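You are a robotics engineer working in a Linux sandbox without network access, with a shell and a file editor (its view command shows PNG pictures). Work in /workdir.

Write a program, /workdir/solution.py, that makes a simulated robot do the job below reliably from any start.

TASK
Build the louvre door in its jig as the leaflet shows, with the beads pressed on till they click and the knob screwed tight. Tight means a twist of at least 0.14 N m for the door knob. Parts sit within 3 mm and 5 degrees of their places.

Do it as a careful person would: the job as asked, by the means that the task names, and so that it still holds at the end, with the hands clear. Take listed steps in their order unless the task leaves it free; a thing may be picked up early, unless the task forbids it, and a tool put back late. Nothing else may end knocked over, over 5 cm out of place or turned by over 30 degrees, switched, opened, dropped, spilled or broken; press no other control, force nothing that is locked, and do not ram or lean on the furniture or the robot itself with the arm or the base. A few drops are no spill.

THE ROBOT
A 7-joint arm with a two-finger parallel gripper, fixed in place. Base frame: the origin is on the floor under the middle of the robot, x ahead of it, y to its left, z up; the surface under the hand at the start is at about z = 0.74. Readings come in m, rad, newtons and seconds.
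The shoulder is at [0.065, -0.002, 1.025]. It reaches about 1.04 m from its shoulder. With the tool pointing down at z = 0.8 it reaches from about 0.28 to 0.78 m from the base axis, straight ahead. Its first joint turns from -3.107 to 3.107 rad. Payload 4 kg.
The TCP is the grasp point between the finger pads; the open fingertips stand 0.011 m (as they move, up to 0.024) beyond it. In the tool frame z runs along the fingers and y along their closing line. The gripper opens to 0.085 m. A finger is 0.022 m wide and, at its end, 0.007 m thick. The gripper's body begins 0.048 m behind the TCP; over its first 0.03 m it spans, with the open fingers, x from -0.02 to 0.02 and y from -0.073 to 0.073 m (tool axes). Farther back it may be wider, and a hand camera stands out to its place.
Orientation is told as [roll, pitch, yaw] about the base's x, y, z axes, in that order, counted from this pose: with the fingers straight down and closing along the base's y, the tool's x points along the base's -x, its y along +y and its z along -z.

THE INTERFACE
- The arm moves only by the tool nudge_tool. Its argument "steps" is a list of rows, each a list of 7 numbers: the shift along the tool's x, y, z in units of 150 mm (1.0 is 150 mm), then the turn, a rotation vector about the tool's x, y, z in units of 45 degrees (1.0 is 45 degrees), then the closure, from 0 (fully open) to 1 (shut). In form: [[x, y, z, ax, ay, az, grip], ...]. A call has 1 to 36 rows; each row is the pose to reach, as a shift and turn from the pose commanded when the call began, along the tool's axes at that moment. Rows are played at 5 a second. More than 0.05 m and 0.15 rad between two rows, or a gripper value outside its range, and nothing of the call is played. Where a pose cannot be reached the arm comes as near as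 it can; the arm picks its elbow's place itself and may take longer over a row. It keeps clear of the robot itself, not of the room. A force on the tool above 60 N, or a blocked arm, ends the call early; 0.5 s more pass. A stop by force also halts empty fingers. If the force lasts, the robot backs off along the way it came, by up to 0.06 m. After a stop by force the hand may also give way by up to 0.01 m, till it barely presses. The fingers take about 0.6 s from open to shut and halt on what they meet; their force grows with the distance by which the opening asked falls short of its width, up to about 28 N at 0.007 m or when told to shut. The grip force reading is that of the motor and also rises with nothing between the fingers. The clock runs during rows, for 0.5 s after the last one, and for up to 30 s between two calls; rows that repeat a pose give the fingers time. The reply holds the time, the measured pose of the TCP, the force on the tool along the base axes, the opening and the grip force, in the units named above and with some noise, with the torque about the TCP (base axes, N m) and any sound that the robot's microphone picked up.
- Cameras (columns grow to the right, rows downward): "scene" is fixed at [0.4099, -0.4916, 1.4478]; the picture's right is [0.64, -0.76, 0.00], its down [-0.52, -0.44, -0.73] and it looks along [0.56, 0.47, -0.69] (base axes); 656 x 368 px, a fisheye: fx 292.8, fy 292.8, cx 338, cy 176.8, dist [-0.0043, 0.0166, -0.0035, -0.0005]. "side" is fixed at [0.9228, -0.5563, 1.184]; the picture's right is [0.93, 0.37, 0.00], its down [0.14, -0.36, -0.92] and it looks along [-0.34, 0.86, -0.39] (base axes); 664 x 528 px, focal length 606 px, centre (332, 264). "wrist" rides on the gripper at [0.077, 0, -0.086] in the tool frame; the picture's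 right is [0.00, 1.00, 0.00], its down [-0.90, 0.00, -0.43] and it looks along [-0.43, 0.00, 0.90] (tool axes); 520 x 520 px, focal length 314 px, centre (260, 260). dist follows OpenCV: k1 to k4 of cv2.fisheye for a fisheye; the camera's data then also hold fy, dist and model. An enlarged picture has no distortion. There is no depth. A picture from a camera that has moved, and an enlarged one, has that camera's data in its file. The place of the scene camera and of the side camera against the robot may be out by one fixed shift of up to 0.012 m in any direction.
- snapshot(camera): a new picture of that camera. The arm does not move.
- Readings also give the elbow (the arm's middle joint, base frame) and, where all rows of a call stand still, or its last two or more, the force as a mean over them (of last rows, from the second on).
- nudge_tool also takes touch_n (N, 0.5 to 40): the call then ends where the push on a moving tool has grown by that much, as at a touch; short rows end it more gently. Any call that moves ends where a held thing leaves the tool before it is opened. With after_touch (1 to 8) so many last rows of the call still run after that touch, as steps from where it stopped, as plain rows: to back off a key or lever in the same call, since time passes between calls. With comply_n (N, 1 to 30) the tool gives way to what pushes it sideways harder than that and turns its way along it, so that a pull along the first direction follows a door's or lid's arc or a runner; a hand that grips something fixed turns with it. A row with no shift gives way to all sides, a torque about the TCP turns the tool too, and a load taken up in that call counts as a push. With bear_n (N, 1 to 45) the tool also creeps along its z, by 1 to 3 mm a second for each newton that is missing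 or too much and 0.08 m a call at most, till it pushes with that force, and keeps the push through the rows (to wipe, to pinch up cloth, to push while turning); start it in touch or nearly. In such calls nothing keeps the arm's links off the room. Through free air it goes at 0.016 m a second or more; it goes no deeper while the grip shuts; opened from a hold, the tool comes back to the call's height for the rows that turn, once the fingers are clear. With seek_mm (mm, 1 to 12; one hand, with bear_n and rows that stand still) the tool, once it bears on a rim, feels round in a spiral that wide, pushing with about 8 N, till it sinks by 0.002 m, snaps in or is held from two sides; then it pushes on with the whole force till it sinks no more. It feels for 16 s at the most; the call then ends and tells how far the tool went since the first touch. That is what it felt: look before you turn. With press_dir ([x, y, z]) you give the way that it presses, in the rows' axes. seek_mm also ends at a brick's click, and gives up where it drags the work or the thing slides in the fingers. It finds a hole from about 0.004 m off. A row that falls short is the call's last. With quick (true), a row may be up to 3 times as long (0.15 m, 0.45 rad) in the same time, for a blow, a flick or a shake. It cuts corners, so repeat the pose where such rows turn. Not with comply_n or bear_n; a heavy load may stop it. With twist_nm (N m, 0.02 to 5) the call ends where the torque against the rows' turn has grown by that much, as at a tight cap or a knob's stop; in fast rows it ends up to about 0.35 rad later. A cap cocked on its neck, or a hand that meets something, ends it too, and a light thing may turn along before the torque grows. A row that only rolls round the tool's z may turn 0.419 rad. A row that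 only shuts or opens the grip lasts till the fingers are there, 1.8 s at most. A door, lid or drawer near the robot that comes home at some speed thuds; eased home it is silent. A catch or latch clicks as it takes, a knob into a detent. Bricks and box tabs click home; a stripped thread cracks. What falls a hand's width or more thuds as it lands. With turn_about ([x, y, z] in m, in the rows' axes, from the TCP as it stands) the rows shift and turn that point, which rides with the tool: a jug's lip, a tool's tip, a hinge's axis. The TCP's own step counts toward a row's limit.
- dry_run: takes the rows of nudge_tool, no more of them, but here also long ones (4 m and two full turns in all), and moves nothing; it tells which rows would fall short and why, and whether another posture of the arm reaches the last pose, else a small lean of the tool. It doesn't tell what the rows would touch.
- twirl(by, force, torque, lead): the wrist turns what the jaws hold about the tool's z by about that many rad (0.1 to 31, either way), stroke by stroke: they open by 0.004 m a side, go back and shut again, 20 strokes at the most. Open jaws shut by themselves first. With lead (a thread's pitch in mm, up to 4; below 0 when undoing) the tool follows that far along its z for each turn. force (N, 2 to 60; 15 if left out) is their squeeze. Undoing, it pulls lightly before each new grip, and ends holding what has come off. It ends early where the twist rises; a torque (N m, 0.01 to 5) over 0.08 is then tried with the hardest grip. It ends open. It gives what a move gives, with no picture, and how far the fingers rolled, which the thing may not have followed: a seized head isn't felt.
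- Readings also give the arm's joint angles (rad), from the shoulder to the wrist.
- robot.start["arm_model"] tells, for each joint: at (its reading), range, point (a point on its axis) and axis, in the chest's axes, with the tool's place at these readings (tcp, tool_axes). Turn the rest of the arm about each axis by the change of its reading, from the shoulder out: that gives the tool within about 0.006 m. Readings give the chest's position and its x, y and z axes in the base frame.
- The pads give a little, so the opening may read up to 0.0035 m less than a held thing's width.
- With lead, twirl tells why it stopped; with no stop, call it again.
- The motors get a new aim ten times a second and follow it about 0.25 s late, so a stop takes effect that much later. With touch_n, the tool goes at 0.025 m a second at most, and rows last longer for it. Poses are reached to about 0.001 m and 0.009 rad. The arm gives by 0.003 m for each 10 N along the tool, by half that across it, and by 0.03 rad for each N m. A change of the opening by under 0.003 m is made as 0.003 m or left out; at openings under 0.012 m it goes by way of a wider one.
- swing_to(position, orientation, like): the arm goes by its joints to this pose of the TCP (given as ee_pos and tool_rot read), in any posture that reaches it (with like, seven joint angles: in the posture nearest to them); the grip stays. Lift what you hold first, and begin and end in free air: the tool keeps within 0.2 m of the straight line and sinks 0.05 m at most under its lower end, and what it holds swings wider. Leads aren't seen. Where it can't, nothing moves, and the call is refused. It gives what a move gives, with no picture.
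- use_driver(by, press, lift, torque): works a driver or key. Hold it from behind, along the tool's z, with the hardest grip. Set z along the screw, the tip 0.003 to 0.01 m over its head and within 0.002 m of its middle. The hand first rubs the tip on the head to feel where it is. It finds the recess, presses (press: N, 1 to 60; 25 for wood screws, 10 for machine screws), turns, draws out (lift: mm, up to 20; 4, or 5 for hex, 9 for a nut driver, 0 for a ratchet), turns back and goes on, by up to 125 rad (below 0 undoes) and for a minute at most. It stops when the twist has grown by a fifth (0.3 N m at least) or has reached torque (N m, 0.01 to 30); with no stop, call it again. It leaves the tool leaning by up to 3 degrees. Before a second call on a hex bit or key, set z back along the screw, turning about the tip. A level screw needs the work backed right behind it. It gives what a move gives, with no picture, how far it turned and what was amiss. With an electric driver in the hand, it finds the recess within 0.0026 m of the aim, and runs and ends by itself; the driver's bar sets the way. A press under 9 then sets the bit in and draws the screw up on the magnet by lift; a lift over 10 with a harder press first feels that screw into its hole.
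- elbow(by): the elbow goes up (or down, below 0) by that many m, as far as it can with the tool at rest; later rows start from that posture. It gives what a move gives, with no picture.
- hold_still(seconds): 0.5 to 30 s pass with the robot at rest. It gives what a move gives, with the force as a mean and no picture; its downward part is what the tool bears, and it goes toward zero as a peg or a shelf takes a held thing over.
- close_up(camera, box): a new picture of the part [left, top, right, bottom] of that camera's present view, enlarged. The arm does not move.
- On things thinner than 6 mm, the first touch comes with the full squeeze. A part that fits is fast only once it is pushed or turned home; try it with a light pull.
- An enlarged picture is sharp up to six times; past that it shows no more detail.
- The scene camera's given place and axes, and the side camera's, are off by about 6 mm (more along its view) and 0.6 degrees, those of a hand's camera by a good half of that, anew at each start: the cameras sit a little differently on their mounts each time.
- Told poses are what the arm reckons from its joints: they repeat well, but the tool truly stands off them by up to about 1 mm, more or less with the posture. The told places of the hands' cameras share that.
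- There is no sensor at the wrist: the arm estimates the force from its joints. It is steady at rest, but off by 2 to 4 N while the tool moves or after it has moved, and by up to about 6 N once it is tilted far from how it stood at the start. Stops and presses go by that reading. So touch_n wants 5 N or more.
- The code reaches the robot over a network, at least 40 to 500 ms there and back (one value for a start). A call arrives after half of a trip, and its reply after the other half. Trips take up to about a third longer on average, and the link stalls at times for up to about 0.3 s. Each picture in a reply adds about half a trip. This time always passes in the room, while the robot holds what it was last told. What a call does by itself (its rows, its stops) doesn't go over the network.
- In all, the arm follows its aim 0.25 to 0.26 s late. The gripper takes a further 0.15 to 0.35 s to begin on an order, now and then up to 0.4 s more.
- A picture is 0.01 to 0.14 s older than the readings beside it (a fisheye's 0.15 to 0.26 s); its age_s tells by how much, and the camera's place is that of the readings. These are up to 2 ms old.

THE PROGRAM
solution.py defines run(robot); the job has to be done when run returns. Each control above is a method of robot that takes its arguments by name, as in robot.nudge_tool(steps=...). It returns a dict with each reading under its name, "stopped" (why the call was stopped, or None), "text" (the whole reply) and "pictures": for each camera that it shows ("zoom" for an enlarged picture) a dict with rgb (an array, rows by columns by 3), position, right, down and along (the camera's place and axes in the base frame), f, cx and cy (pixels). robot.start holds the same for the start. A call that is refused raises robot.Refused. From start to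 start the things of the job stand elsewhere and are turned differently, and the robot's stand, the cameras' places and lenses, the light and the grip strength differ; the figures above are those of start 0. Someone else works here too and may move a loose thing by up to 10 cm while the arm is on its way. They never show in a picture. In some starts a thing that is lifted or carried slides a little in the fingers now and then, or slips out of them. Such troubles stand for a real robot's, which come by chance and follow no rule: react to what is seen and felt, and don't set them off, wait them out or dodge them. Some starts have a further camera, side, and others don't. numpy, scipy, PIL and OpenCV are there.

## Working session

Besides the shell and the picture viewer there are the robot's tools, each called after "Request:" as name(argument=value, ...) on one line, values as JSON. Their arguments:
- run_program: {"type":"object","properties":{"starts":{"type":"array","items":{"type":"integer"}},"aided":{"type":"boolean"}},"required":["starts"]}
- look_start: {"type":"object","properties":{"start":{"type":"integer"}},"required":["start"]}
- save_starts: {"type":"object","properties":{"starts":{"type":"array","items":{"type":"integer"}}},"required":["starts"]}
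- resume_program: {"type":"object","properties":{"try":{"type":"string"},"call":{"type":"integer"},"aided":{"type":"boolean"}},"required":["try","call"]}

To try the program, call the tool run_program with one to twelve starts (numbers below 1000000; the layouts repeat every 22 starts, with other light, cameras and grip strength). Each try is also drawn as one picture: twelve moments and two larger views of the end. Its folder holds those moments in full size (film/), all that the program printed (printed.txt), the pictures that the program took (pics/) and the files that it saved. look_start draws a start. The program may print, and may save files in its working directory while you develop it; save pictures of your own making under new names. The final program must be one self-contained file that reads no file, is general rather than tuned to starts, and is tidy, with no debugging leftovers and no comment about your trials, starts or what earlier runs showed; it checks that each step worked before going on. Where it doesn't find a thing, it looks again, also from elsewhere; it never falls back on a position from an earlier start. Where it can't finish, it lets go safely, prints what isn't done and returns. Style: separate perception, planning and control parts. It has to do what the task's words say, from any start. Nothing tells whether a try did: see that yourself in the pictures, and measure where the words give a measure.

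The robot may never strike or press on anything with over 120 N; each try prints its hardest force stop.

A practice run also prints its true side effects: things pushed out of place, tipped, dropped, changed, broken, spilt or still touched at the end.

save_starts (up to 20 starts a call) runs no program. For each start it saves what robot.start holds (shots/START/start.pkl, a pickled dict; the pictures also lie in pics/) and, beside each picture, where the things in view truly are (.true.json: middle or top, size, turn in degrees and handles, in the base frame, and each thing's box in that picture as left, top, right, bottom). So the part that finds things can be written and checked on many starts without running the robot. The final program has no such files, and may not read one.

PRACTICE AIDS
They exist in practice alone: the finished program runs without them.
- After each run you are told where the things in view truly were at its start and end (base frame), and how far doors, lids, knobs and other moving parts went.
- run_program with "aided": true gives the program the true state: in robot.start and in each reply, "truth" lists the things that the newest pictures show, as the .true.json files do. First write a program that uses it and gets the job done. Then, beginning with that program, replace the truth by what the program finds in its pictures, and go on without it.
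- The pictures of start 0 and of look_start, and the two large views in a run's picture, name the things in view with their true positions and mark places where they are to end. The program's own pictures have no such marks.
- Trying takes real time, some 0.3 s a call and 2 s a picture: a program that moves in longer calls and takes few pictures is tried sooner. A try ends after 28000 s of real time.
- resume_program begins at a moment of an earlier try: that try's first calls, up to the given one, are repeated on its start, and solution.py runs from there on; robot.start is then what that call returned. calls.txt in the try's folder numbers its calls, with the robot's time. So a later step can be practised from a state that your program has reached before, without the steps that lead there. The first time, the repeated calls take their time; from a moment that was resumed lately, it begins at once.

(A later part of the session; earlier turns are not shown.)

Request:
run_program(starts=[200,127,160,115,137,18,210,131,3212,3696,3080,2552], aided=true)

```text
start 200: the program ran to its end; ended at 1190 s after 481 calls; force stops 0; side effects: none; picture: runs/046_start200/film.png
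truly, at the start (base frame, m): knob stile middle [0.306, 0.456, 0.761], turned 45.0 degrees; plain stile middle [0.252, 0.5, 0.755], turned 45.0 degrees; door rail middle [0.951, 0.197, 0.755], turned -106.0 degrees; door rail middle [0.136, 0.599, 0.755], turned 28.0 degrees; walnut peg middle [0.254, 0.647, 0.767], turned -135.0 degrees; walnut peg middle [0.279, 0.622, 0.767], turned -135.0 degrees; walnut peg middle [0.279, 0.673, 0.767], turned -135.0 degrees; walnut peg middle [0.305, 0.647, 0.767], turned -135.0 degrees; louvre slat middle [0.588, 0.035, 0.77], turned -45.0 degrees; louvre slat middle [0.606, 0.016, 0.77], turned -45.0 degrees; louvre slat middle [0.624, -0.002, 0.77], turned -45.0 degrees; louvre slat middle [0.643, -0.02, 0.77], turned -45.0 degrees; louvre slat middle [0.661, -0.039, 0.77], turned -45.0 degrees; louvre slat middle [0.68, -0.057, 0.77], turned -45.0 degrees; louvre slat middle [0.698, -0.076, 0.77], turned -45.0 degrees; louvre slat middle [0.716, -0.094, 0.77], turned -45.0 degrees
truly, at the end (base frame, m): knob stile middle [0.422, 0.21, 0.773], turned -45.0 degrees; plain stile middle [0.547, 0.335, 0.767], turned -45.0 degrees; door rail middle [0.589, 0.168, 0.767], turned -45.0 degrees; door rail middle [0.38, 0.376, 0.767], turned -45.0 degrees; walnut peg middle [0.443, 0.439, 0.773], turned 180.0 degrees; walnut peg middle [0.318, 0.314, 0.773], turned -180.0 degrees; walnut peg middle [0.651, 0.23, 0.773], turned 135.0 degrees; walnut peg middle [0.526, 0.106, 0.773], turned 133.0 degrees; louvre slat middle [0.409, 0.348, 0.768], turned -45.0 degrees; louvre slat middle [0.427, 0.329, 0.768], turned -45.0 degrees; louvre slat middle [0.446, 0.311, 0.768], turned -45.0 degrees; louvre slat middle [0.464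, 0.292, 0.768], turned -45.0 degrees; louvre slat middle [0.482, 0.274, 0.768], turned -45.0 degrees; louvre slat middle [0.501, 0.256, 0.768], turned -45.0 degrees; louvre slat middle [0.519, 0.237, 0.768], turned -45.0 degrees; louvre slat middle [0.537, 0.219, 0.768], turned -45.0 degrees
cast [-0.21  0.08] extra [-0.  0.]
The door is built.

start 127: the program ran to its end; ended at 1246 s after 464 calls; force stops 0; side effects: none; picture: runs/046_start127/film.png
truly, at the start (base frame, m): knob stile middle [0.346, 0.496, 0.761], turned 42.0 degrees; plain stile middle [0.329, 0.596, 0.755], turned 46.0 degrees; door rail middle [0.915, 0.229, 0.755], turned 32.0 degrees; door rail middle [0.128, 0.608, 0.755], turned -104.0 degrees; walnut peg middle [0.289, 0.682, 0.767], turned -135.0 degrees; walnut peg middle [0.315, 0.657, 0.767], turned -135.0 degrees; walnut peg middle [0.315, 0.708, 0.767], turned -135.0 degrees; walnut peg middle [0.34, 0.682, 0.767], turned -135.0 degrees; louvre slat middle [0.623, 0.07, 0.77], turned -45.0 degrees; louvre slat middle [0.641, 0.052, 0.77], turned -45.0 degrees; louvre slat middle [0.66, 0.033, 0.77], turned -45.0 degrees; louvre slat middle [0.678, 0.015, 0.77], turned -45.0 degrees; louvre slat middle [0.697, -0.003, 0.77], turned -45.0 degrees; louvre slat middle [0.715, -0.022, 0.77], turned -45.0 degrees; louvre slat middle [0.733, -0.04, 0.77], turned -45.0 degrees; louvre slat middle [0.752, -0.059, 0.77], turned -45.0 degrees
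truly, at the end (base frame, m): knob stile middle [0.457, 0.245, 0.773], turned -45.0 degrees; plain stile middle [0.582, 0.37, 0.767], turned -45.0 degrees; door rail middle [0.624, 0.204, 0.767], turned 135.0 degrees; door rail middle [0.415, 0.412, 0.767], turned 135.0 degrees; walnut peg middle [0.478, 0.474, 0.773], turned -179.0 degrees; walnut peg middle [0.353, 0.35, 0.773], turned -180.0 degrees; walnut peg middle [0.686, 0.266, 0.773], turned -180.0 degrees; walnut peg middle [0.561, 0.141, 0.773], turned 135.0 degrees; louvre slat middle [0.445, 0.384, 0.768], turned -45.0 degrees; louvre slat middle [0.463, 0.365, 0.768], turned -45.0 degrees; louvre slat middle [0.481, 0.346, 0.768], turned -45.0 degrees; louvre slat middle [0.499, 0.328, 0.768], turned -45.0 degrees; louvre slat middle [0.518, 0.309, 0.768], turned -45.0 degrees; louvre slat middle [0.536, 0.291, 0.768], turned -45.0 degrees; louvre slat middle [0.555, 0.273, 0.768], turned -45.0 degrees; louvre slat middle [0.573, 0.254, 0.768], turned -45.0 degrees
cast [-0.08  0.02] extra [-0.1   0.02]
The door is built.

start 160: the program ran to its end; ended at 1200 s after 479 calls; force stops 0; side effects: none; picture: runs/046_start160/film.png
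truly, at the start (base frame, m): knob stile middle [0.3, 0.449, 0.761], turned 47.0 degrees; plain stile middle [0.252, 0.5, 0.755], turned 45.0 degrees; door rail middle [0.925, 0.099, 0.755], turned -151.0 degrees; door rail middle [0.113, 0.542, 0.755], turned 156.0 degrees; walnut peg middle [0.254, 0.647, 0.767], turned -135.0 degrees; walnut peg middle [0.279, 0.622, 0.767], turned -135.0 degrees; walnut peg middle [0.279, 0.673, 0.767], turned -135.0 degrees; walnut peg middle [0.305, 0.647, 0.767], turned -135.0 degrees; louvre slat middle [0.588, 0.035, 0.77], turned -45.0 degrees; louvre slat middle [0.606, 0.016, 0.77], turned -45.0 degrees; louvre slat middle [0.624, -0.002, 0.77], turned -45.0 degrees; louvre slat middle [0.643, -0.02, 0.77], turned -45.0 degrees; louvre slat middle [0.661, -0.039, 0.77], turned -45.0 degrees; louvre slat middle [0.68, -0.057, 0.77], turned -45.0 degrees; louvre slat middle [0.698, -0.076, 0.77], turned -45.0 degrees; louvre slat middle [0.716, -0.094, 0.77], turned -45.0 degrees
truly, at the end (base frame, m): knob stile middle [0.422, 0.21, 0.773], turned -45.0 degrees; plain stile middle [0.547, 0.335, 0.767], turned -45.0 degrees; door rail middle [0.588, 0.169, 0.767], turned -45.0 degrees; door rail middle [0.38, 0.377, 0.767], turned 135.0 degrees; walnut peg middle [0.442, 0.439, 0.773], turned -180.0 degrees; walnut peg middle [0.318, 0.314, 0.773], turned 180.0 degrees; walnut peg middle [0.65, 0.231, 0.773], turned 137.0 degrees; walnut peg middle [0.526, 0.106, 0.773], turned 136.0 degrees; louvre slat middle [0.409, 0.348, 0.768], turned -45.0 degrees; louvre slat middle [0.428, 0.33, 0.768], turned -45.0 degrees; louvre slat middle [0.446, 0.311, 0.768], turned -45.0 degrees; louvre slat middle [0.464, 0.292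, 0.768], turned -45.0 degrees; louvre slat middle [0.483, 0.274, 0.768], turned -45.0 degrees; louvre slat middle [0.501, 0.256, 0.768], turned -45.0 degrees; louvre slat middle [0.519, 0.238, 0.768], turned -45.0 degrees; louvre slat middle [0.538, 0.219, 0.768], turned -45.0 degrees
cast [ 0.08 -0.02] extra [ 0.11 -0.03]
The door is built.

start 115: the program ran to its end; ended at 1297 s after 476 calls; force stops 0; side effects: none; picture: runs/046_start115/film.png
truly, at the start (base frame, m): knob stile middle [0.474, 0.05, 0.761], turned 3.0 degrees; plain stile middle [0.468, 0.122, 0.755], turned -1.0 degrees; door rail middle [0.714, -0.536, 0.755], turned 122.0 degrees; door rail middle [0.381, 0.279, 0.755], turned 16.0 degrees; walnut peg middle [0.587, 0.228, 0.767], turned 180.0 degrees; walnut peg middle [0.587, 0.192, 0.767], turned 180.0 degrees; walnut peg middle [0.623, 0.228, 0.767], turned 180.0 degrees; walnut peg middle [0.623, 0.192, 0.767], turned 180.0 degrees; louvre slat middle [0.39, -0.441, 0.77], turned -90.0 degrees; louvre slat middle [0.39, -0.467, 0.77], turned -90.0 degrees; louvre slat middle [0.39, -0.493, 0.77], turned -90.0 degrees; louvre slat middle [0.39, -0.519, 0.77], turned -90.0 degrees; louvre slat middle [0.39, -0.545, 0.77], turned -90.0 degrees; louvre slat middle [0.39, -0.571, 0.77], turned -90.0 degrees; louvre slat middle [0.39, -0.597, 0.77], turned -90.0 degrees; louvre slat middle [0.39, -0.623, 0.77], turned -90.0 degrees
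truly, at the end (base frame, m): knob stile middle [0.397, -0.2, 0.773], turned -90.0 degrees; plain stile middle [0.573, -0.2, 0.767], turned -90.0 degrees; door rail middle [0.484, -0.347, 0.767], turned 90.0 degrees; door rail middle [0.485, -0.053, 0.767], turned -90.0 degrees; walnut peg middle [0.573, -0.053, 0.773], turned 135.0 degrees; walnut peg middle [0.397, -0.053, 0.773], turned -178.0 degrees; walnut peg middle [0.573, -0.347, 0.773], turned 135.0 degrees; walnut peg middle [0.397, -0.347, 0.773], turned 135.0 degrees; louvre slat middle [0.485, -0.094, 0.768], turned -90.0 degrees; louvre slat middle [0.485, -0.12, 0.768], turned -90.0 degrees; louvre slat middle [0.485, -0.146, 0.768], turned -90.0 degrees; louvre slat middle [0.485, -0.172, 0.768], turned -90.0 degrees; louvre slat middle [0.485, -0.198, 0.768], turned -90.0 degrees; louvre slat middle [0.485, -0.224, 0.768], turned -90.0 degrees; louvre slat middle [0.485, -0.25, 0.768], turned -90.0 degrees; louvre slat middle [0.485, -0.276, 0.768], turned -90.0 degrees
cast [ 0.05 -0.09] extra [ 0.04 -0.07]
The door is built.

start 137: the program ran to its end; ended at 1266 s after 464 calls; force stops 0; side effects: none; picture: runs/046_start137/film.png
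truly, at the start (base frame, m): knob stile middle [0.474, 0.05, 0.761], turned 3.0 degrees; plain stile middle [0.468, 0.122, 0.755], turned -1.0 degrees; door rail middle [0.714, -0.536, 0.755], turned 122.0 degrees; door rail middle [0.381, 0.279, 0.755], turned 16.0 degrees; walnut peg middle [0.587, 0.228, 0.767], turned 180.0 degrees; walnut peg middle [0.587, 0.192, 0.767], turned 180.0 degrees; walnut peg middle [0.623, 0.228, 0.767], turned 180.0 degrees; walnut peg middle [0.623, 0.192, 0.767], turned 180.0 degrees; louvre slat middle [0.39, -0.441, 0.77], turned -90.0 degrees; louvre slat middle [0.39, -0.467, 0.77], turned -90.0 degrees; louvre slat middle [0.39, -0.493, 0.77], turned -90.0 degrees; louvre slat middle [0.39, -0.519, 0.77], turned -90.0 degrees; louvre slat middle [0.39, -0.545, 0.77], turned -90.0 degrees; louvre slat middle [0.39, -0.571, 0.77], turned -90.0 degrees; louvre slat middle [0.39, -0.597, 0.77], turned -90.0 degrees; louvre slat middle [0.39, -0.623, 0.77], turned -90.0 degrees
truly, at the end (base frame, m): knob stile middle [0.397, -0.2, 0.773], turned -90.0 degrees; plain stile middle [0.573, -0.2, 0.767], turned -90.0 degrees; door rail middle [0.485, -0.347, 0.767], turned 90.0 degrees; door rail middle [0.485, -0.053, 0.767], turned -90.0 degrees; walnut peg middle [0.573, -0.053, 0.773], turned 135.0 degrees; walnut peg middle [0.397, -0.053, 0.773], turned -170.0 degrees; walnut peg middle [0.573, -0.347, 0.773], turned 135.0 degrees; walnut peg middle [0.397, -0.347, 0.773], turned 134.0 degrees; louvre slat middle [0.485, -0.093, 0.768], turned -90.0 degrees; louvre slat middle [0.485, -0.119, 0.768], turned -90.0 degrees; louvre slat middle [0.485, -0.145, 0.768], turned -90.0 degrees; louvre slat middle [0.486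, -0.171, 0.768], turned -90.0 degrees; louvre slat middle [0.485, -0.197, 0.768], turned -90.0 degrees; louvre slat middle [0.485, -0.223, 0.768], turned -90.0 degrees; louvre slat middle [0.485, -0.249, 0.768], turned -90.0 degrees; louvre slat middle [0.485, -0.275, 0.768], turned -90.0 degrees
cast [-0.09  0.12] extra [-0.03  0.03]
The door is built.

start 18: the program ran to its end; ended at 553 s after 239 calls; force stops 0; side effects: none; picture: runs/046_start18/film.png
truly, at the start (base frame, m): knob stile middle [0.332, 0.48, 0.761], turned 44.0 degrees; plain stile middle [0.281, 0.523, 0.755], turned 45.0 degrees; door rail middle [0.967, 0.168, 0.755], turned 39.0 degrees; door rail middle [0.192, 0.568, 0.755], turned -64.0 degrees; walnut peg middle [0.289, 0.682, 0.767], turned -135.0 degrees; walnut peg middle [0.315, 0.657, 0.767], turned -135.0 degrees; walnut peg middle [0.315, 0.708, 0.767], turned -135.0 degrees; walnut peg middle [0.34, 0.682, 0.767], turned -135.0 degrees; louvre slat middle [0.623, 0.07, 0.77], turned -45.0 degrees; louvre slat middle [0.641, 0.052, 0.77], turned -45.0 degrees; louvre slat middle [0.66, 0.033, 0.77], turned -45.0 degrees; louvre slat middle [0.678, 0.015, 0.77], turned -45.0 degrees; louvre slat middle [0.697, -0.004, 0.77], turned -45.0 degrees; louvre slat middle [0.715, -0.022, 0.77], turned -45.0 degrees; louvre slat middle [0.733, -0.04, 0.77], turned -45.0 degrees; louvre slat middle [0.752, -0.059, 0.77], turned -45.0 degrees
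truly, at the end (base frame, m): knob stile middle [0.332, 0.48, 0.761], turned 44.0 degrees; plain stile middle [0.281, 0.523, 0.755], turned 45.0 degrees; door rail middle [0.967, 0.168, 0.755], turned 39.0 degrees; door rail middle [0.192, 0.568, 0.755], turned -64.0 degrees; walnut peg middle [0.289, 0.682, 0.767], turned -135.0 degrees; walnut peg middle [0.315, 0.657, 0.767], turned -135.0 degrees; walnut peg middle [0.315, 0.708, 0.767], turned -135.0 degrees; walnut peg middle [0.34, 0.682, 0.767], turned -135.0 degrees; louvre slat middle [0.623, 0.07, 0.77], turned -45.0 degrees; louvre slat middle [0.641, 0.052, 0.77], turned -45.0 degrees; louvre slat middle [0.66, 0.033, 0.77], turned -45.0 degrees; louvre slat middle [0.678, 0.015, 0.77], turned -45.0 degrees; louvre slat middle [0.697, -0.004, 0.77], turned -45.0 degrees; louvre slat middle [0.715, -0.022, 0.77], turned -45.0 degrees; louvre slat middle [0.733, -0.04, 0.77], turned -45.0 degrees; louvre slat middle [0.752, -0.059, 0.77], turned -45.0 degrees
cast [-0.07  0.09] extra [-0.05  0.06]
first stile: no knob stile is to be found
first stile: no knob stile is to be found
first stile: no knob stile is to be found
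first stile: no knob stile is to be found
first stile: no knob stile is to be found
first stile: no knob stile is to be found
first stile: no knob stile is to be found
first stile: no knob stile is to be found
first stile: no knob stile is to be found
Not done: first stile, second stile, left rail, right rail, peg 1, peg 2, peg 3, peg 4, slat 1, slat 2, slat 3, slat 4, slat 5, slat 6, slat 7, slat 8, slat 9, far bead, near bead, knob, tightening the knob

start 210: the program ran to its end; ended at 1528 s after 554 calls; force stops 0; side effects: none; picture: runs/046_start210/film.png
truly, at the start (base frame, m): knob stile middle [0.393, 0.525, 0.761], turned 46.0 degrees; plain stile middle [0.309, 0.534, 0.755], turned 46.0 degrees; door rail middle [1.016, 0.275, 0.755], turned 73.0 degrees; door rail middle [0.158, 0.61, 0.755], turned 54.0 degrees; walnut peg middle [0.289, 0.682, 0.767], turned -135.0 degrees; walnut peg middle [0.315, 0.657, 0.767], turned -135.0 degrees; walnut peg middle [0.315, 0.708, 0.767], turned -135.0 degrees; walnut peg middle [0.34, 0.682, 0.767], turned -135.0 degrees; louvre slat middle [0.623, 0.07, 0.77], turned -45.0 degrees; louvre slat middle [0.641, 0.052, 0.77], turned -45.0 degrees; louvre slat middle [0.66, 0.033, 0.77], turned -45.0 degrees; louvre slat middle [0.678, 0.015, 0.77], turned -45.0 degrees; louvre slat middle [0.697, -0.003, 0.77], turned -45.0 degrees; louvre slat middle [0.715, -0.022, 0.77], turned -45.0 degrees; louvre slat middle [0.733, -0.04, 0.77], turned -45.0 degrees; louvre slat middle [0.752, -0.059, 0.77], turned -45.0 degrees
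truly, at the end (base frame, m): knob stile middle [0.457, 0.246, 0.773], turned -45.0 degrees; plain stile middle [0.582, 0.37, 0.767], turned -45.0 degrees; door rail middle [0.624, 0.204, 0.767], turned 135.0 degrees; door rail middle [0.416, 0.412, 0.767], turned -45.0 degrees; walnut peg middle [0.478, 0.474, 0.773], turned -180.0 degrees; walnut peg middle [0.354, 0.349, 0.773], turned 178.0 degrees; walnut peg middle [0.685, 0.266, 0.773], turned 90.0 degrees; walnut peg middle [0.561, 0.142, 0.773], turned 128.0 degrees; louvre slat middle [0.444, 0.383, 0.768], turned -45.0 degrees; louvre slat middle [0.463, 0.365, 0.768], turned -45.0 degrees; louvre slat middle [0.481, 0.346, 0.768], turned -45.0 degrees; louvre slat middle [0.499, 0.328, 0.768], turned -45.0 degrees; louvre slat middle [0.518, 0.309, 0.768], turned -45.0 degrees; louvre slat middle [0.536, 0.291, 0.768], turned -45.0 degrees; louvre slat middle [0.555, 0.273, 0.768], turned -45.0 degrees; louvre slat middle [0.573, 0.255, 0.768], turned -45.0 degrees
cast [ 0.01 -0.04] extra [ 0.03 -0.14]
peg 4: the peg does not go home
The door is built.

start 131: the program ran to its end; ended at 1395 s after 526 calls; force stops 0; side effects: none; picture: runs/046_start131/film.png
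truly, at the start (base frame, m): knob stile middle [0.491, 0.089, 0.761], turned 0.0 degrees; plain stile middle [0.52, 0.171, 0.755], turned -4.0 degrees; door rail middle [0.641, -0.479, 0.755], turned 178.0 degrees; door rail middle [0.428, 0.322, 0.755], turned 104.0 degrees; walnut peg middle [0.587, 0.278, 0.767], turned 180.0 degrees; walnut peg middle [0.587, 0.242, 0.767], turned 180.0 degrees; walnut peg middle [0.623, 0.278, 0.767], turned 180.0 degrees; walnut peg middle [0.623, 0.242, 0.767], turned 180.0 degrees; louvre slat middle [0.39, -0.391, 0.77], turned -90.0 degrees; louvre slat middle [0.39, -0.417, 0.77], turned -90.0 degrees; louvre slat middle [0.39, -0.443, 0.77], turned -90.0 degrees; louvre slat middle [0.39, -0.469, 0.77], turned -90.0 degrees; louvre slat middle [0.39, -0.495, 0.77], turned -90.0 degrees; louvre slat middle [0.39, -0.521, 0.77], turned -90.0 degrees; louvre slat middle [0.39, -0.547, 0.77], turned -90.0 degrees; louvre slat middle [0.39, -0.573, 0.77], turned -90.0 degrees
truly, at the end (base frame, m): knob stile middle [0.397, -0.15, 0.773], turned -90.0 degrees; plain stile middle [0.573, -0.15, 0.767], turned -90.0 degrees; door rail middle [0.485, -0.297, 0.767], turned -90.0 degrees; door rail middle [0.485, -0.003, 0.767], turned 90.0 degrees; walnut peg middle [0.397, -0.297, 0.773], turned 88.0 degrees; walnut peg middle [0.397, -0.003, 0.773], turned 134.0 degrees; walnut peg middle [0.573, -0.297, 0.773], turned 87.0 degrees; walnut peg middle [0.573, -0.003, 0.773], turned 135.0 degrees; louvre slat middle [0.485, -0.043, 0.768], turned -90.0 degrees; louvre slat middle [0.485, -0.069, 0.768], turned -90.0 degrees; louvre slat middle [0.485, -0.095, 0.768], turned -90.0 degrees; louvre slat middle [0.484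, -0.121, 0.768], turned -90.0 degrees; louvre slat middle [0.485, -0.147, 0.768], turned -90.0 degrees; louvre slat middle [0.485, -0.251, 0.768], turned 90.0 degrees; louvre slat middle [0.485, -0.173, 0.768], turned -90.0 degrees; louvre slat middle [0.485, -0.199, 0.768], turned -90.0 degrees
cast [0.05 0.01] extra [0.13 0.03]
second stile: the plain stile has slipped out of the fingers
slat 6: the slat has slipped out of the fingers
slat 6: the slat does not sit as it should in the fingers
The door is built.

start 3212: the program ran to its end; ended at 1399 s after 470 calls; force stops 0; side effects: none; picture: runs/046_start3212/film.png
truly, at the start (base frame, m): knob stile middle [0.353, 0.497, 0.761], turned 46.0 degrees; plain stile middle [0.311, 0.555, 0.755], turned 42.0 degrees; door rail middle [0.985, 0.163, 0.755], turned 101.0 degrees; door rail middle [0.16, 0.702, 0.755], turned -37.0 degrees; walnut peg middle [0.289, 0.682, 0.767], turned -135.0 degrees; walnut peg middle [0.315, 0.657, 0.767], turned -135.0 degrees; walnut peg middle [0.315, 0.708, 0.767], turned -135.0 degrees; walnut peg middle [0.34, 0.682, 0.767], turned -135.0 degrees; louvre slat middle [0.623, 0.07, 0.77], turned -45.0 degrees; louvre slat middle [0.641, 0.052, 0.77], turned -45.0 degrees; louvre slat middle [0.66, 0.033, 0.77], turned -45.0 degrees; louvre slat middle [0.678, 0.015, 0.77], turned -45.0 degrees; louvre slat middle [0.697, -0.004, 0.77], turned -45.0 degrees; louvre slat middle [0.715, -0.022, 0.77], turned -45.0 degrees; louvre slat middle [0.733, -0.04, 0.77], turned -45.0 degrees; louvre slat middle [0.752, -0.059, 0.77], turned -45.0 degrees
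truly, at the end (base frame, m): knob stile middle [0.457, 0.245, 0.773], turned -45.0 degrees; plain stile middle [0.582, 0.37, 0.767], turned -45.0 degrees; door rail middle [0.623, 0.204, 0.767], turned 135.0 degrees; door rail middle [0.416, 0.412, 0.767], turned -45.0 degrees; walnut peg middle [0.478, 0.474, 0.773], turned 180.0 degrees; walnut peg middle [0.353, 0.349, 0.773], turned 180.0 degrees; walnut peg middle [0.686, 0.266, 0.773], turned -180.0 degrees; walnut peg middle [0.562, 0.141, 0.773], turned 180.0 degrees; louvre slat middle [0.444, 0.383, 0.768], turned -45.0 degrees; louvre slat middle [0.463, 0.365, 0.768], turned -45.0 degrees; louvre slat middle [0.481, 0.346, 0.768], turned -45.0 degrees; louvre slat middle [0.499, 0.328, 0.768], turned -45.0 degrees; louvre slat middle [0.518, 0.31, 0.768], turned -45.0 degrees; louvre slat middle [0.536, 0.291, 0.768], turned -45.0 degrees; louvre slat middle [0.554, 0.273, 0.768], turned -45.0 degrees; louvre slat middle [0.573, 0.255, 0.768], turned -45.0 degrees
cast [-0.03  0.04] extra [-0.09  0.12]
The door is built.

start 3696: the program ran to its end; ended at 1358 s after 524 calls; force stops 0; side effects: none; picture: runs/046_start3696/film.png
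truly, at the start (base frame, m): knob stile middle [0.353, 0.497, 0.761], turned 46.0 degrees; plain stile middle [0.311, 0.555, 0.755], turned 42.0 degrees; door rail middle [0.985, 0.164, 0.755], turned 101.0 degrees; door rail middle [0.16, 0.702, 0.755], turned -37.0 degrees; walnut peg middle [0.289, 0.682, 0.767], turned -135.0 degrees; walnut peg middle [0.315, 0.657, 0.767], turned -135.0 degrees; walnut peg middle [0.315, 0.708, 0.767], turned -135.0 degrees; walnut peg middle [0.34, 0.682, 0.767], turned -135.0 degrees; louvre slat middle [0.623, 0.07, 0.77], turned -45.0 degrees; louvre slat middle [0.641, 0.052, 0.77], turned -45.0 degrees; louvre slat middle [0.66, 0.033, 0.77], turned -45.0 degrees; louvre slat middle [0.678, 0.015, 0.77], turned -45.0 degrees; louvre slat middle [0.697, -0.003, 0.77], turned -45.0 degrees; louvre slat middle [0.715, -0.022, 0.77], turned -45.0 degrees; louvre slat middle [0.733, -0.04, 0.77], turned -45.0 degrees; louvre slat middle [0.752, -0.059, 0.77], turned -45.0 degrees
truly, at the end (base frame, m): knob stile middle [0.457, 0.245, 0.773], turned -45.0 degrees; plain stile middle [0.582, 0.37, 0.767], turned -45.0 degrees; door rail middle [0.623, 0.203, 0.767], turned 135.0 degrees; door rail middle [0.415, 0.412, 0.767], turned -45.0 degrees; walnut peg middle [0.478, 0.474, 0.773], turned -180.0 degrees; walnut peg middle [0.353, 0.35, 0.773], turned -180.0 degrees; walnut peg middle [0.686, 0.266, 0.773], turned -180.0 degrees; walnut peg middle [0.561, 0.142, 0.773], turned 135.0 degrees; louvre slat middle [0.444, 0.383, 0.768], turned -45.0 degrees; louvre slat middle [0.463, 0.365, 0.768], turned -45.0 degrees; louvre slat middle [0.481, 0.347, 0.768], turned -45.0 degrees; louvre slat middle [0.5, 0.328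, 0.768], turned -45.0 degrees; louvre slat middle [0.518, 0.31, 0.768], turned -45.0 degrees; louvre slat middle [0.536, 0.291, 0.768], turned -45.0 degrees; louvre slat middle [0.555, 0.273, 0.768], turned -45.0 degrees; louvre slat middle [0.573, 0.254, 0.768], turned -45.0 degrees
cast [ 0.06 -0.05] extra [ 0.09 -0.07]
knob: the knob has slipped out of the fingers
The door is built.

start 3080: the program ran to its end; ended at 1286 s after 484 calls; force stops 0; side effects: none; picture: runs/046_start3080/film.png
truly, at the start (base frame, m): knob stile middle [0.353, 0.497, 0.761], turned 46.0 degrees; plain stile middle [0.311, 0.555, 0.755], turned 42.0 degrees; door rail middle [0.985, 0.164, 0.755], turned 101.0 degrees; door rail middle [0.16, 0.702, 0.755], turned -37.0 degrees; walnut peg middle [0.289, 0.682, 0.767], turned -135.0 degrees; walnut peg middle [0.315, 0.657, 0.767], turned -135.0 degrees; walnut peg middle [0.315, 0.708, 0.767], turned -135.0 degrees; walnut peg middle [0.34, 0.682, 0.767], turned -135.0 degrees; louvre slat middle [0.623, 0.07, 0.77], turned -45.0 degrees; louvre slat middle [0.641, 0.052, 0.77], turned -45.0 degrees; louvre slat middle [0.66, 0.033, 0.77], turned -45.0 degrees; louvre slat middle [0.678, 0.015, 0.77], turned -45.0 degrees; louvre slat middle [0.697, -0.003, 0.77], turned -45.0 degrees; louvre slat middle [0.715, -0.022, 0.77], turned -45.0 degrees; louvre slat middle [0.733, -0.04, 0.77], turned -45.0 degrees; louvre slat middle [0.752, -0.059, 0.77], turned -45.0 degrees
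truly, at the end (base frame, m): knob stile middle [0.457, 0.245, 0.773], turned -45.0 degrees; plain stile middle [0.582, 0.37, 0.767], turned -45.0 degrees; door rail middle [0.624, 0.203, 0.767], turned 135.0 degrees; door rail middle [0.416, 0.412, 0.767], turned -45.0 degrees; walnut peg middle [0.478, 0.474, 0.773], turned -180.0 degrees; walnut peg middle [0.354, 0.349, 0.773], turned -180.0 degrees; walnut peg middle [0.686, 0.266, 0.773], turned -180.0 degrees; walnut peg middle [0.561, 0.142, 0.773], turned 135.0 degrees; louvre slat middle [0.445, 0.383, 0.768], turned -45.0 degrees; louvre slat middle [0.463, 0.365, 0.768], turned -45.0 degrees; louvre slat middle [0.481, 0.347, 0.768], turned -45.0 degrees; louvre slat middle [0.499, 0.328, 0.768], turned -45.0 degrees; louvre slat middle [0.518, 0.31, 0.768], turned -45.0 degrees; louvre slat middle [0.536, 0.291, 0.768], turned -45.0 degrees; louvre slat middle [0.555, 0.273, 0.768], turned -45.0 degrees; louvre slat middle [0.573, 0.254, 0.768], turned -45.0 degrees
cast [-0.12  0.08] extra [-0.04  0.03]
The door is built.

start 2552: the program ran to its end; ended at 1263 s after 514 calls; force stops 0; side effects: none; picture: runs/046_start2552/film.png
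truly, at the start (base frame, m): knob stile middle [0.353, 0.497, 0.761], turned 46.0 degrees; plain stile middle [0.311, 0.555, 0.755], turned 42.0 degrees; door rail middle [0.985, 0.163, 0.755], turned 101.0 degrees; door rail middle [0.16, 0.702, 0.755], turned -37.0 degrees; walnut peg middle [0.289, 0.682, 0.767], turned -135.0 degrees; walnut peg middle [0.315, 0.657, 0.767], turned -135.0 degrees; walnut peg middle [0.315, 0.708, 0.767], turned -135.0 degrees; walnut peg middle [0.34, 0.682, 0.767], turned -135.0 degrees; louvre slat middle [0.623, 0.07, 0.77], turned -45.0 degrees; louvre slat middle [0.641, 0.052, 0.77], turned -45.0 degrees; louvre slat middle [0.66, 0.033, 0.77], turned -45.0 degrees; louvre slat middle [0.678, 0.015, 0.77], turned -45.0 degrees; louvre slat middle [0.697, -0.004, 0.77], turned -45.0 degrees; louvre slat middle [0.715, -0.022, 0.77], turned -45.0 degrees; louvre slat middle [0.733, -0.04, 0.77], turned -45.0 degrees; louvre slat middle [0.752, -0.059, 0.77], turned -45.0 degrees
truly, at the end (base frame, m): knob stile middle [0.457, 0.246, 0.773], turned -45.0 degrees; plain stile middle [0.582, 0.37, 0.767], turned -45.0 degrees; door rail middle [0.624, 0.203, 0.767], turned 135.0 degrees; door rail middle [0.415, 0.412, 0.767], turned -45.0 degrees; walnut peg middle [0.478, 0.474, 0.773], turned 180.0 degrees; walnut peg middle [0.354, 0.349, 0.773], turned -180.0 degrees; walnut peg middle [0.686, 0.266, 0.773], turned -180.0 degrees; walnut peg middle [0.561, 0.141, 0.773], turned 140.0 degrees; louvre slat middle [0.444, 0.383, 0.768], turned -45.0 degrees; louvre slat middle [0.463, 0.365, 0.768], turned -45.0 degrees; louvre slat middle [0.482, 0.347, 0.768], turned -45.0 degrees; louvre slat middle [0.499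, 0.328, 0.768], turned -45.0 degrees; louvre slat middle [0.518, 0.31, 0.768], turned -45.0 degrees; louvre slat middle [0.536, 0.291, 0.768], turned -45.0 degrees; louvre slat middle [0.555, 0.273, 0.768], turned -45.0 degrees; louvre slat middle [0.573, 0.255, 0.768], turned -45.0 degrees
cast [-0.03  0.01] extra [-0.15  0.04]
right rail: the rail has slipped out of the fingers
slat 6: the slat has slipped out of the fingers
The door is built.
```

```bash
cd /workdir; ls; ls dev dev/src; wc -l dev/src/*; cat dev/src/20_perception.py
```

```text
dev
pics
runs
shots
solution.py
start0
tmp
dev:
build.py
ends.py
ev.sh
lib0.py
multi.py
prog.py
src
sub.py
tails
tr.sh
truth.py
viz.py

dev/src:
00_head.py
10_kit.py
20_perception.py
22_fit.py
24_scene.py
26_stray.py
30_planning.py
32_grips.py
40_control.py
50_lookout.py
52_handler.py
54_builder.py
   181 dev/src/00_head.py
    95 dev/src/10_kit.py
   253 dev/src/20_perception.py
   201 dev/src/22_fit.py
    64 dev/src/24_scene.py
   210 dev/src/26_stray.py
   136 dev/src/30_planning.py
   197 dev/src/32_grips.py
   168 dev/src/40_control.py
   179 dev/src/50_lookout.py
   183 dev/src/52_handler.py
   283 dev/src/54_builder.py
  2150 total
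# ======================================================================================
# Perception
# ======================================================================================

class Optics:
    """What has been learnt about the hand camera: its place on the tool, the error of that, and its colours."""

    def __init__(self):
        self.mount = CAMERA_MOUNT
        self.mount_error = np.eye(4)
        self.floor_colour = self.table_colour = None


class View:
    """One picture of the hand camera."""

    def __init__(self, picture, gap, optics):
        self.rgb = np.ascontiguousarray(picture['rgb'][..., :3])
        self.focal, self.centre = picture['f'], np.array([picture['cx'], picture['cy']]) - 0.5
        axes = Rotation.from_matrix(np.column_stack([picture[k] for k in ('right', 'down', 'along')])).as_matrix()
        self.told = frame(1000 * np.asarray(picture['position']), axes)
        self.optics = optics
        self.hidden = np.zeros(self.rgb.shape[:2], np.uint8)
        for solid in finger_solids(gap):
            self.paint(self.hidden, self.pixels(apply(inv(optics.mount @ optics.mount_error), solid)))
        self.hidden[[0, 1, -2, -1]] = self.hidden[:, [0, 1, -2, -1]] = 1
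        self.depth = np.full(self.hidden.shape, 3000, np.float32)       # how far each pixel can see at the most

    @property
    def pose(self):
        return self.told @ self.optics.mount_error

    @property
    def hand(self):
        """The pose of the tool when the picture was taken."""
        return self.told @ inv(self.optics.mount)

    def materials(self):
        return materials(self)

    def pixels(self, local):
        return self.focal * local[..., :2] / np.maximum(local[..., 2:], 5) + self.centre

    def rays(self, pixels):
        """The points at a depth of 1 that these pixels see, in the camera's frame."""
        return np.concatenate([(pixels - self.centre) / self.focal, np.ones((*pixels.shape[:-1], 1))], axis=-1)

    def project(self, points):
        return self.pixels(apply(inv(self.pose), points))

    def scale(self, points):
        """Pixels per millimetre at these points."""
        return self.focal / np.maximum(apply(inv(self.pose), points)[..., 2], 5)

    def sample(self, pixels, image=None, border=0):
        flat = np.asarray(pixels, np.float32).reshape(-1, pixels.shape[-2], 2)
        image = self.rgb.astype(np.float32) if image is None else image
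        values = cv2.remap(image, flat, None, cv2.INTER_LINEAR, borderValue=(border,) * 4)
        return values.reshape(pixels.shape[:-1] + image.shape[2:])

    def silhouette(self, corners, margin=0.0):
        """The mask of a convex solid, as far as that lies in front of the camera, widened by a margin in millimetres."""
        local, mask = apply(inv(self.pose), corners), np.zeros_like(self.hidden)
        front, back = local[local[:, 2] >= 20, None], local[local[:, 2] < 20]
        if len(front):
            cuts = front + (back - front) * (front[..., 2:] - 20) / (front[..., 2:] - back[:, 2:])
            widening = margin and 1 + margin * self.focal / front[..., 2].mean()
            self.paint(mask, self.pixels(np.vstack([front[:, 0], *cuts])), widening)
        return mask

    def covered(self, screens=()):
        """The mask of the pixels that the hand or these things take up."""
        solids = [apply(thing.pose, solid) for thing in screens for solid in thing.shape.solids]
        return np.max([self.hidden, *(self.silhouette(solid, 0.8) for solid in solids)], axis=0)

    @staticmethod
    def paint(mask, pixels, margin=0):
        hull = cv2.convexHull(np.clip(pixels, -30000, 30000).round().astype(np.int32))
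        cv2.fillConvexPoly(mask, hull, 1)
        if margin:
            cv2.polylines(mask, [hull], True, 1, int(min(2 * margin + 1, 200)))


# ---- materials and the plan view -----------------------------------------------------

def log_colour(view):
    red, green, blue = cv2.split(np.log(cv2.GaussianBlur(view.rgb.astype(np.float32), (0, 0), 0.7) + 6))
    return np.dstack([red - green, blue - green, green])


def floor_colour(views):
    """The median colour of the better lit floor round the robot's stand, which tells the cast of the light."""
    colours, near_stand = [], grid(span(-300, 300, 5), span(-300, 300, 5), [TABLE_Z])
    for view in views:
        pixels = view.project(near_stand[norm(near_stand[:, :2]) < 300])[None]
        colours.append(view.sample(pixels, log_colour(view))[view.sample(pixels, view.hidden, 1) == 0])
    colours = np.vstack(colours)
    return np.median(colours[colours[:, 2] >= np.percentile(colours[:, 2], 60)], axis=0)


def greens(view):
    """The picture's colours, and the mask of those that are green like the table top."""
    colours = log_colour(view)
    warm, blue, light = np.moveaxis(colours - view.optics.floor_colour, 2, 0)
    return colours, (warm < -0.14) & (blue < 0.09) & (light > -1.2) & (view.hidden == 0)


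def table_colour(views):
    """The median colour of the table top, or None where too little of it shows."""
    green = np.vstack([colours[mask][::7] for colours, mask in map(greens, views)])
    return np.median(green, axis=0) if len(green) > 1500 else None


def materials(view):
    """For each material, how much each pixel looks like it (0 to 1)."""
    reference, own = view.optics.table_colour.copy(), table_colour([view])
    if own is not None:
        reference[2] = own[2]
    warm, blue, light = cv2.split((log_colour(view) - reference).astype(np.float32))
    yellow = warm - blue + 0.2 * ramp(view.rgb[..., 0].astype(np.float32), 245, 253) * ramp(blue, 0.02, -0.03)
    bright, burnt_out = ramp(light, -0.2, 0.02), ramp(view.rgb[..., :2].min(2).astype(np.float32), 243, 252)
    return {'table': ramp(warm, 0.17, 0.09) * ramp(abs(blue), 0.15, 0.09) * ramp(light, -1.2, -0.9),
            'wood': np.maximum(ramp(yellow, 0.28, 0.38) * bright, burnt_out),
            'walnut': ramp(warm, 0.17, 0.27) * ramp(light, 0.05, -0.08) * ramp(blue, -0.2, -0.1),
            'steel': ramp(blue, 0.1, 0.16) * ramp(warm, 0.32, 0.25),
            'brass': ramp(blue, -0.25, -0.38) * ramp(light, -0.3, 0),
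            'paper': ramp(yellow, 0.36, 0.3) * ramp(warm, 0.1, 0.17) * bright,
            'pine': np.maximum(ramp(yellow, 0.28, 0.38) * np.maximum(bright, ramp(blue, -0.15, -0.25)), burnt_out),
            'dark wood': ramp(warm, 0.14, 0.24) * ramp(light, 0.05, -0.15)}


class PlanView:
    """The materials that some pictures show in a level plane, seen as from straight above."""

    CELL = 2.0

    def __init__(self, views, height, low, high, screens=()):
        self.origin = np.asarray(low[:2], float)
        xs, ys = (np.arange(a, b, self.CELL) for a, b in zip(low[:2], high[:2]))
        weights = np.zeros((len(ys), len(xs)), np.float32)
        self.layers = collections.defaultdict(lambda: np.zeros_like(weights))
        for view in views:
            covered, eye = view.covered(screens), view.pose[:3, 3]
            for strip in (slice(row, row + 100) for row in range(0, len(ys), 100)):
                points = np.concatenate(np.meshgrid(xs, ys[strip], height), axis=2)
                pixels, steepness = view.project(points), (eye[2] - height) / norm(points - eye)
                weight = (view.sample(pixels, covered, 1) == 0) * (steepness > 0.5) * steepness ** 12
                weights[strip] += weight
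                for name, shares in view.materials.items():
                    self.layers[name][strip] += weight * view.sample(pixels, shares)
        for layer in self.layers.values():
            layer /= np.maximum(weights, 1e-9)

    def cells(self, points):
        return (np.asarray(points)[..., :2] - self.origin) / self.CELL

    def places(self, mask, stride=2):
        return np.argwhere(mask[::stride, ::stride])[:, ::-1] * stride * self.CELL + self.origin

    def erase(self, thing, margin=2):
        """Takes a thing that is already known out of the plan."""
        mask = np.zeros_like(self.layers['table'], np.uint8)
        View.paint(mask, self.cells(apply(thing.pose, box(*zip(thing.shape.low, thing.shape.high)))), margin / self.CELL)
        for name in ('wood', 'brass', 'paper', 'pine') + (() if thing.shape is REST else ('walnut',)):
            self.layers[name][mask > 0] = 0

    def scores(self, pattern, places, yaws):
        """How well the pattern matches at each yaw (rows) and place (columns)."""
        result = np.zeros((len(yaws), len(places)), np.float32)
        cells = self.cells(places).astype(np.float32)
        for row, yaw in zip(result, yaws):
            axes = turn(z=yaw)[:2, :2] / self.CELL
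            for layer, weight, points in pattern.zones:
                where = cells[:, None] + (points @ axes.T).astype(np.float32)
                row += weight * cv2.remap(self.layers[layer], where, None, cv2.INTER_LINEAR).mean(1)
        return result

    def refine(self, pattern, place, yaw, step):
        """The best (score, level pose at the table's height) near this place and yaw."""
        places, yaws = place + grid(span(-5, 5, 1), span(-5, 5, 1)), yaw + np.linspace(-step, step, 9)
        scores = self.scores(pattern, places, yaws)
        row, column = np.unravel_index(scores.argmax(), scores.shape)
        return scores.max(), shift(*places[column], TABLE_Z) @ turn(z=yaws[row])

    def find(self, pattern, count, within):
        """The best matches of a pattern as (score, pose)."""
        layer, _, points = pattern.zones[0]
        places = self.places(within & (cv2.blur(self.layers[layer], (pattern.blur, pattern.blur)) > 0.15))[:30000]
        step = min(pattern.period, np.degrees(5 / norm(points).max()))
        yaws = np.arange(0, pattern.period, step)
        if not len(places):
            return []
        scores, found = self.scores(pattern, places, yaws), []
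        while len(found) < count and scores.max() > 0.7 * pattern.least:
            left, matches = scores.max(0), []
            for _ in range(12):
                best = left.argmax()
                matches.append(self.refine(pattern, places[best], yaws[scores[:, best].argmax()], step))
                left[norm(places - places[best]) < 10] = 0
            score, pose = max(matches, key=lambda match: match[0])
            if score < pattern.least:
                break
            found.append((score, pose))
            local = apply(inv(pose), np.c_[places, np.full(len(places), TABLE_Z)])[:, :2]
            scores[:, (abs(local) < abs(points).max(0) + 10).all(1)] = 0
        return found


class Pattern:
    """How a thing looks from above: zones of (layer, weight, points), the first of them its body."""

    def __init__(self, height, period, least, blur, *zones):
        self.height, self.period, self.least, self.blur, self.zones = height, period, least, blur, zones


def bar_pattern(layer, height, length, width, least):
    """A bar of this half length and half width with something else around it."""
    along, across = span(6 - length, length - 6, 12), span(4 - width, width - 4, 12)
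    return Pattern(height, 180, least, 5, (layer, 0.6, grid(along, across)),
                   (layer, 0.4, grid((4 - length, length - 4), across)),
                   (layer, -0.5, grid(along, (-width - 6, width + 6))),
                   (layer, -0.5, grid((-length - 7, length + 7), across)))


def ring(radius, count=12, centres=((0, 0),)):
    angles = np.arange(count) * 2 * np.pi / count
    return np.vstack([centre + radius * np.c_[np.cos(angles), np.sin(angles)] for centre in np.asarray(centres)])


JIG_PATTERN = Pattern(15, 180, 0.5, 15, ('steel', 0.5, grid(span(-110, 110, 28), span(-58, 58, 29))),
                      ('steel', 0.5, np.vstack([grid(span(-120, 120, 30), (-120, 120)), grid((-178, 178), span(-60, 60, 20))])),
                      ('steel', -1, np.vstack([grid(span(-120, 120, 30), (-73, 73)), grid((-126, 126), span(-60, 60, 20))])))
STILE_PATTERN = bar_pattern('wood', 26, 168, 20, 0.55)
RAIL_PATTERN = bar_pattern('wood', 30, 110, 21, 0.55)
BEAD_PATTERN = bar_pattern('walnut', 17, 125, 12, 0.5)
RACK_PATTERN = Pattern(41, 180, 0.55, 15, ('wood', 0.3, grid(span(-40, 40, 20), RACK_Y)),
                       ('wood', 0.8, grid((-69, 69), RACK_Y)), ('wood', -0.8, grid((-69, 69), RACK_Y[1:] - 13)),
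                       ('wood', -0.4, grid((-79, 79), RACK_Y)))
BLOCK_PATTERN = Pattern(18, 90, 0.6, 9, ('wood', 0.6, np.vstack([ring(8, 4), ring(18, 4), ring(28, 4), box(28, 28, 0)[::2, :2]])),
                        ('wood', 0.4, np.vstack([grid((-29, 29), (-6, 6)), grid((-6, 6), (-29, 29))])),
                        ('wood', -1, np.vstack([grid((-36, 36), span(-28, 28, 14)), grid(span(-28, 28, 14), (-36, 36))])))
REST_PATTERN = Pattern(10, 180, 0.35, 15, ('pine', 0.5, grid(span(-60, 60, 15), span(-36, 36, 8))),
                       ('pine', 0.6, grid((-63, 63), span(-36, 36, 8))), ('pine', -0.6, grid((-71, 71), span(-36, 36, 8))),
                       ('table', -0.8, grid(span(-60, 60, 20), span(-37, 37, 18))),
                       ('table', 0.4, grid(span(-60, 60, 20), (-47, 47))))
KNOB_PATTERN = Pattern(24, 30, 0.36, 3, ('wood', 0.5, np.vstack([ring(5), ring(12)])), ('brass', 0.6, ring(11)),
                       ('wood', -0.7, ring(22, 24)), ('paper', -1, ring(30, 24)))
LEAFLET_PATTERN = Pattern(0, 360, 0.55, 3, ('paper', 0.8, grid(span(-200, 200, 16), [5])),
                          ('paper', -0.8, grid(span(-200, 200, 16), [-5])),
                          ('paper', 0.2, grid((-204, 204), (4, 8))), ('paper', -0.2, grid((-222, 222), (0, 4))))
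PATTERNS = {KNOB_STILE: STILE_PATTERN, PLAIN_STILE: STILE_PATTERN, RAIL: RAIL_PATTERN, BEAD: BEAD_PATTERN,
            KNOB: KNOB_PATTERN, RACK: RACK_PATTERN, BLOCK: BLOCK_PATTERN, REST: REST_PATTERN}
```

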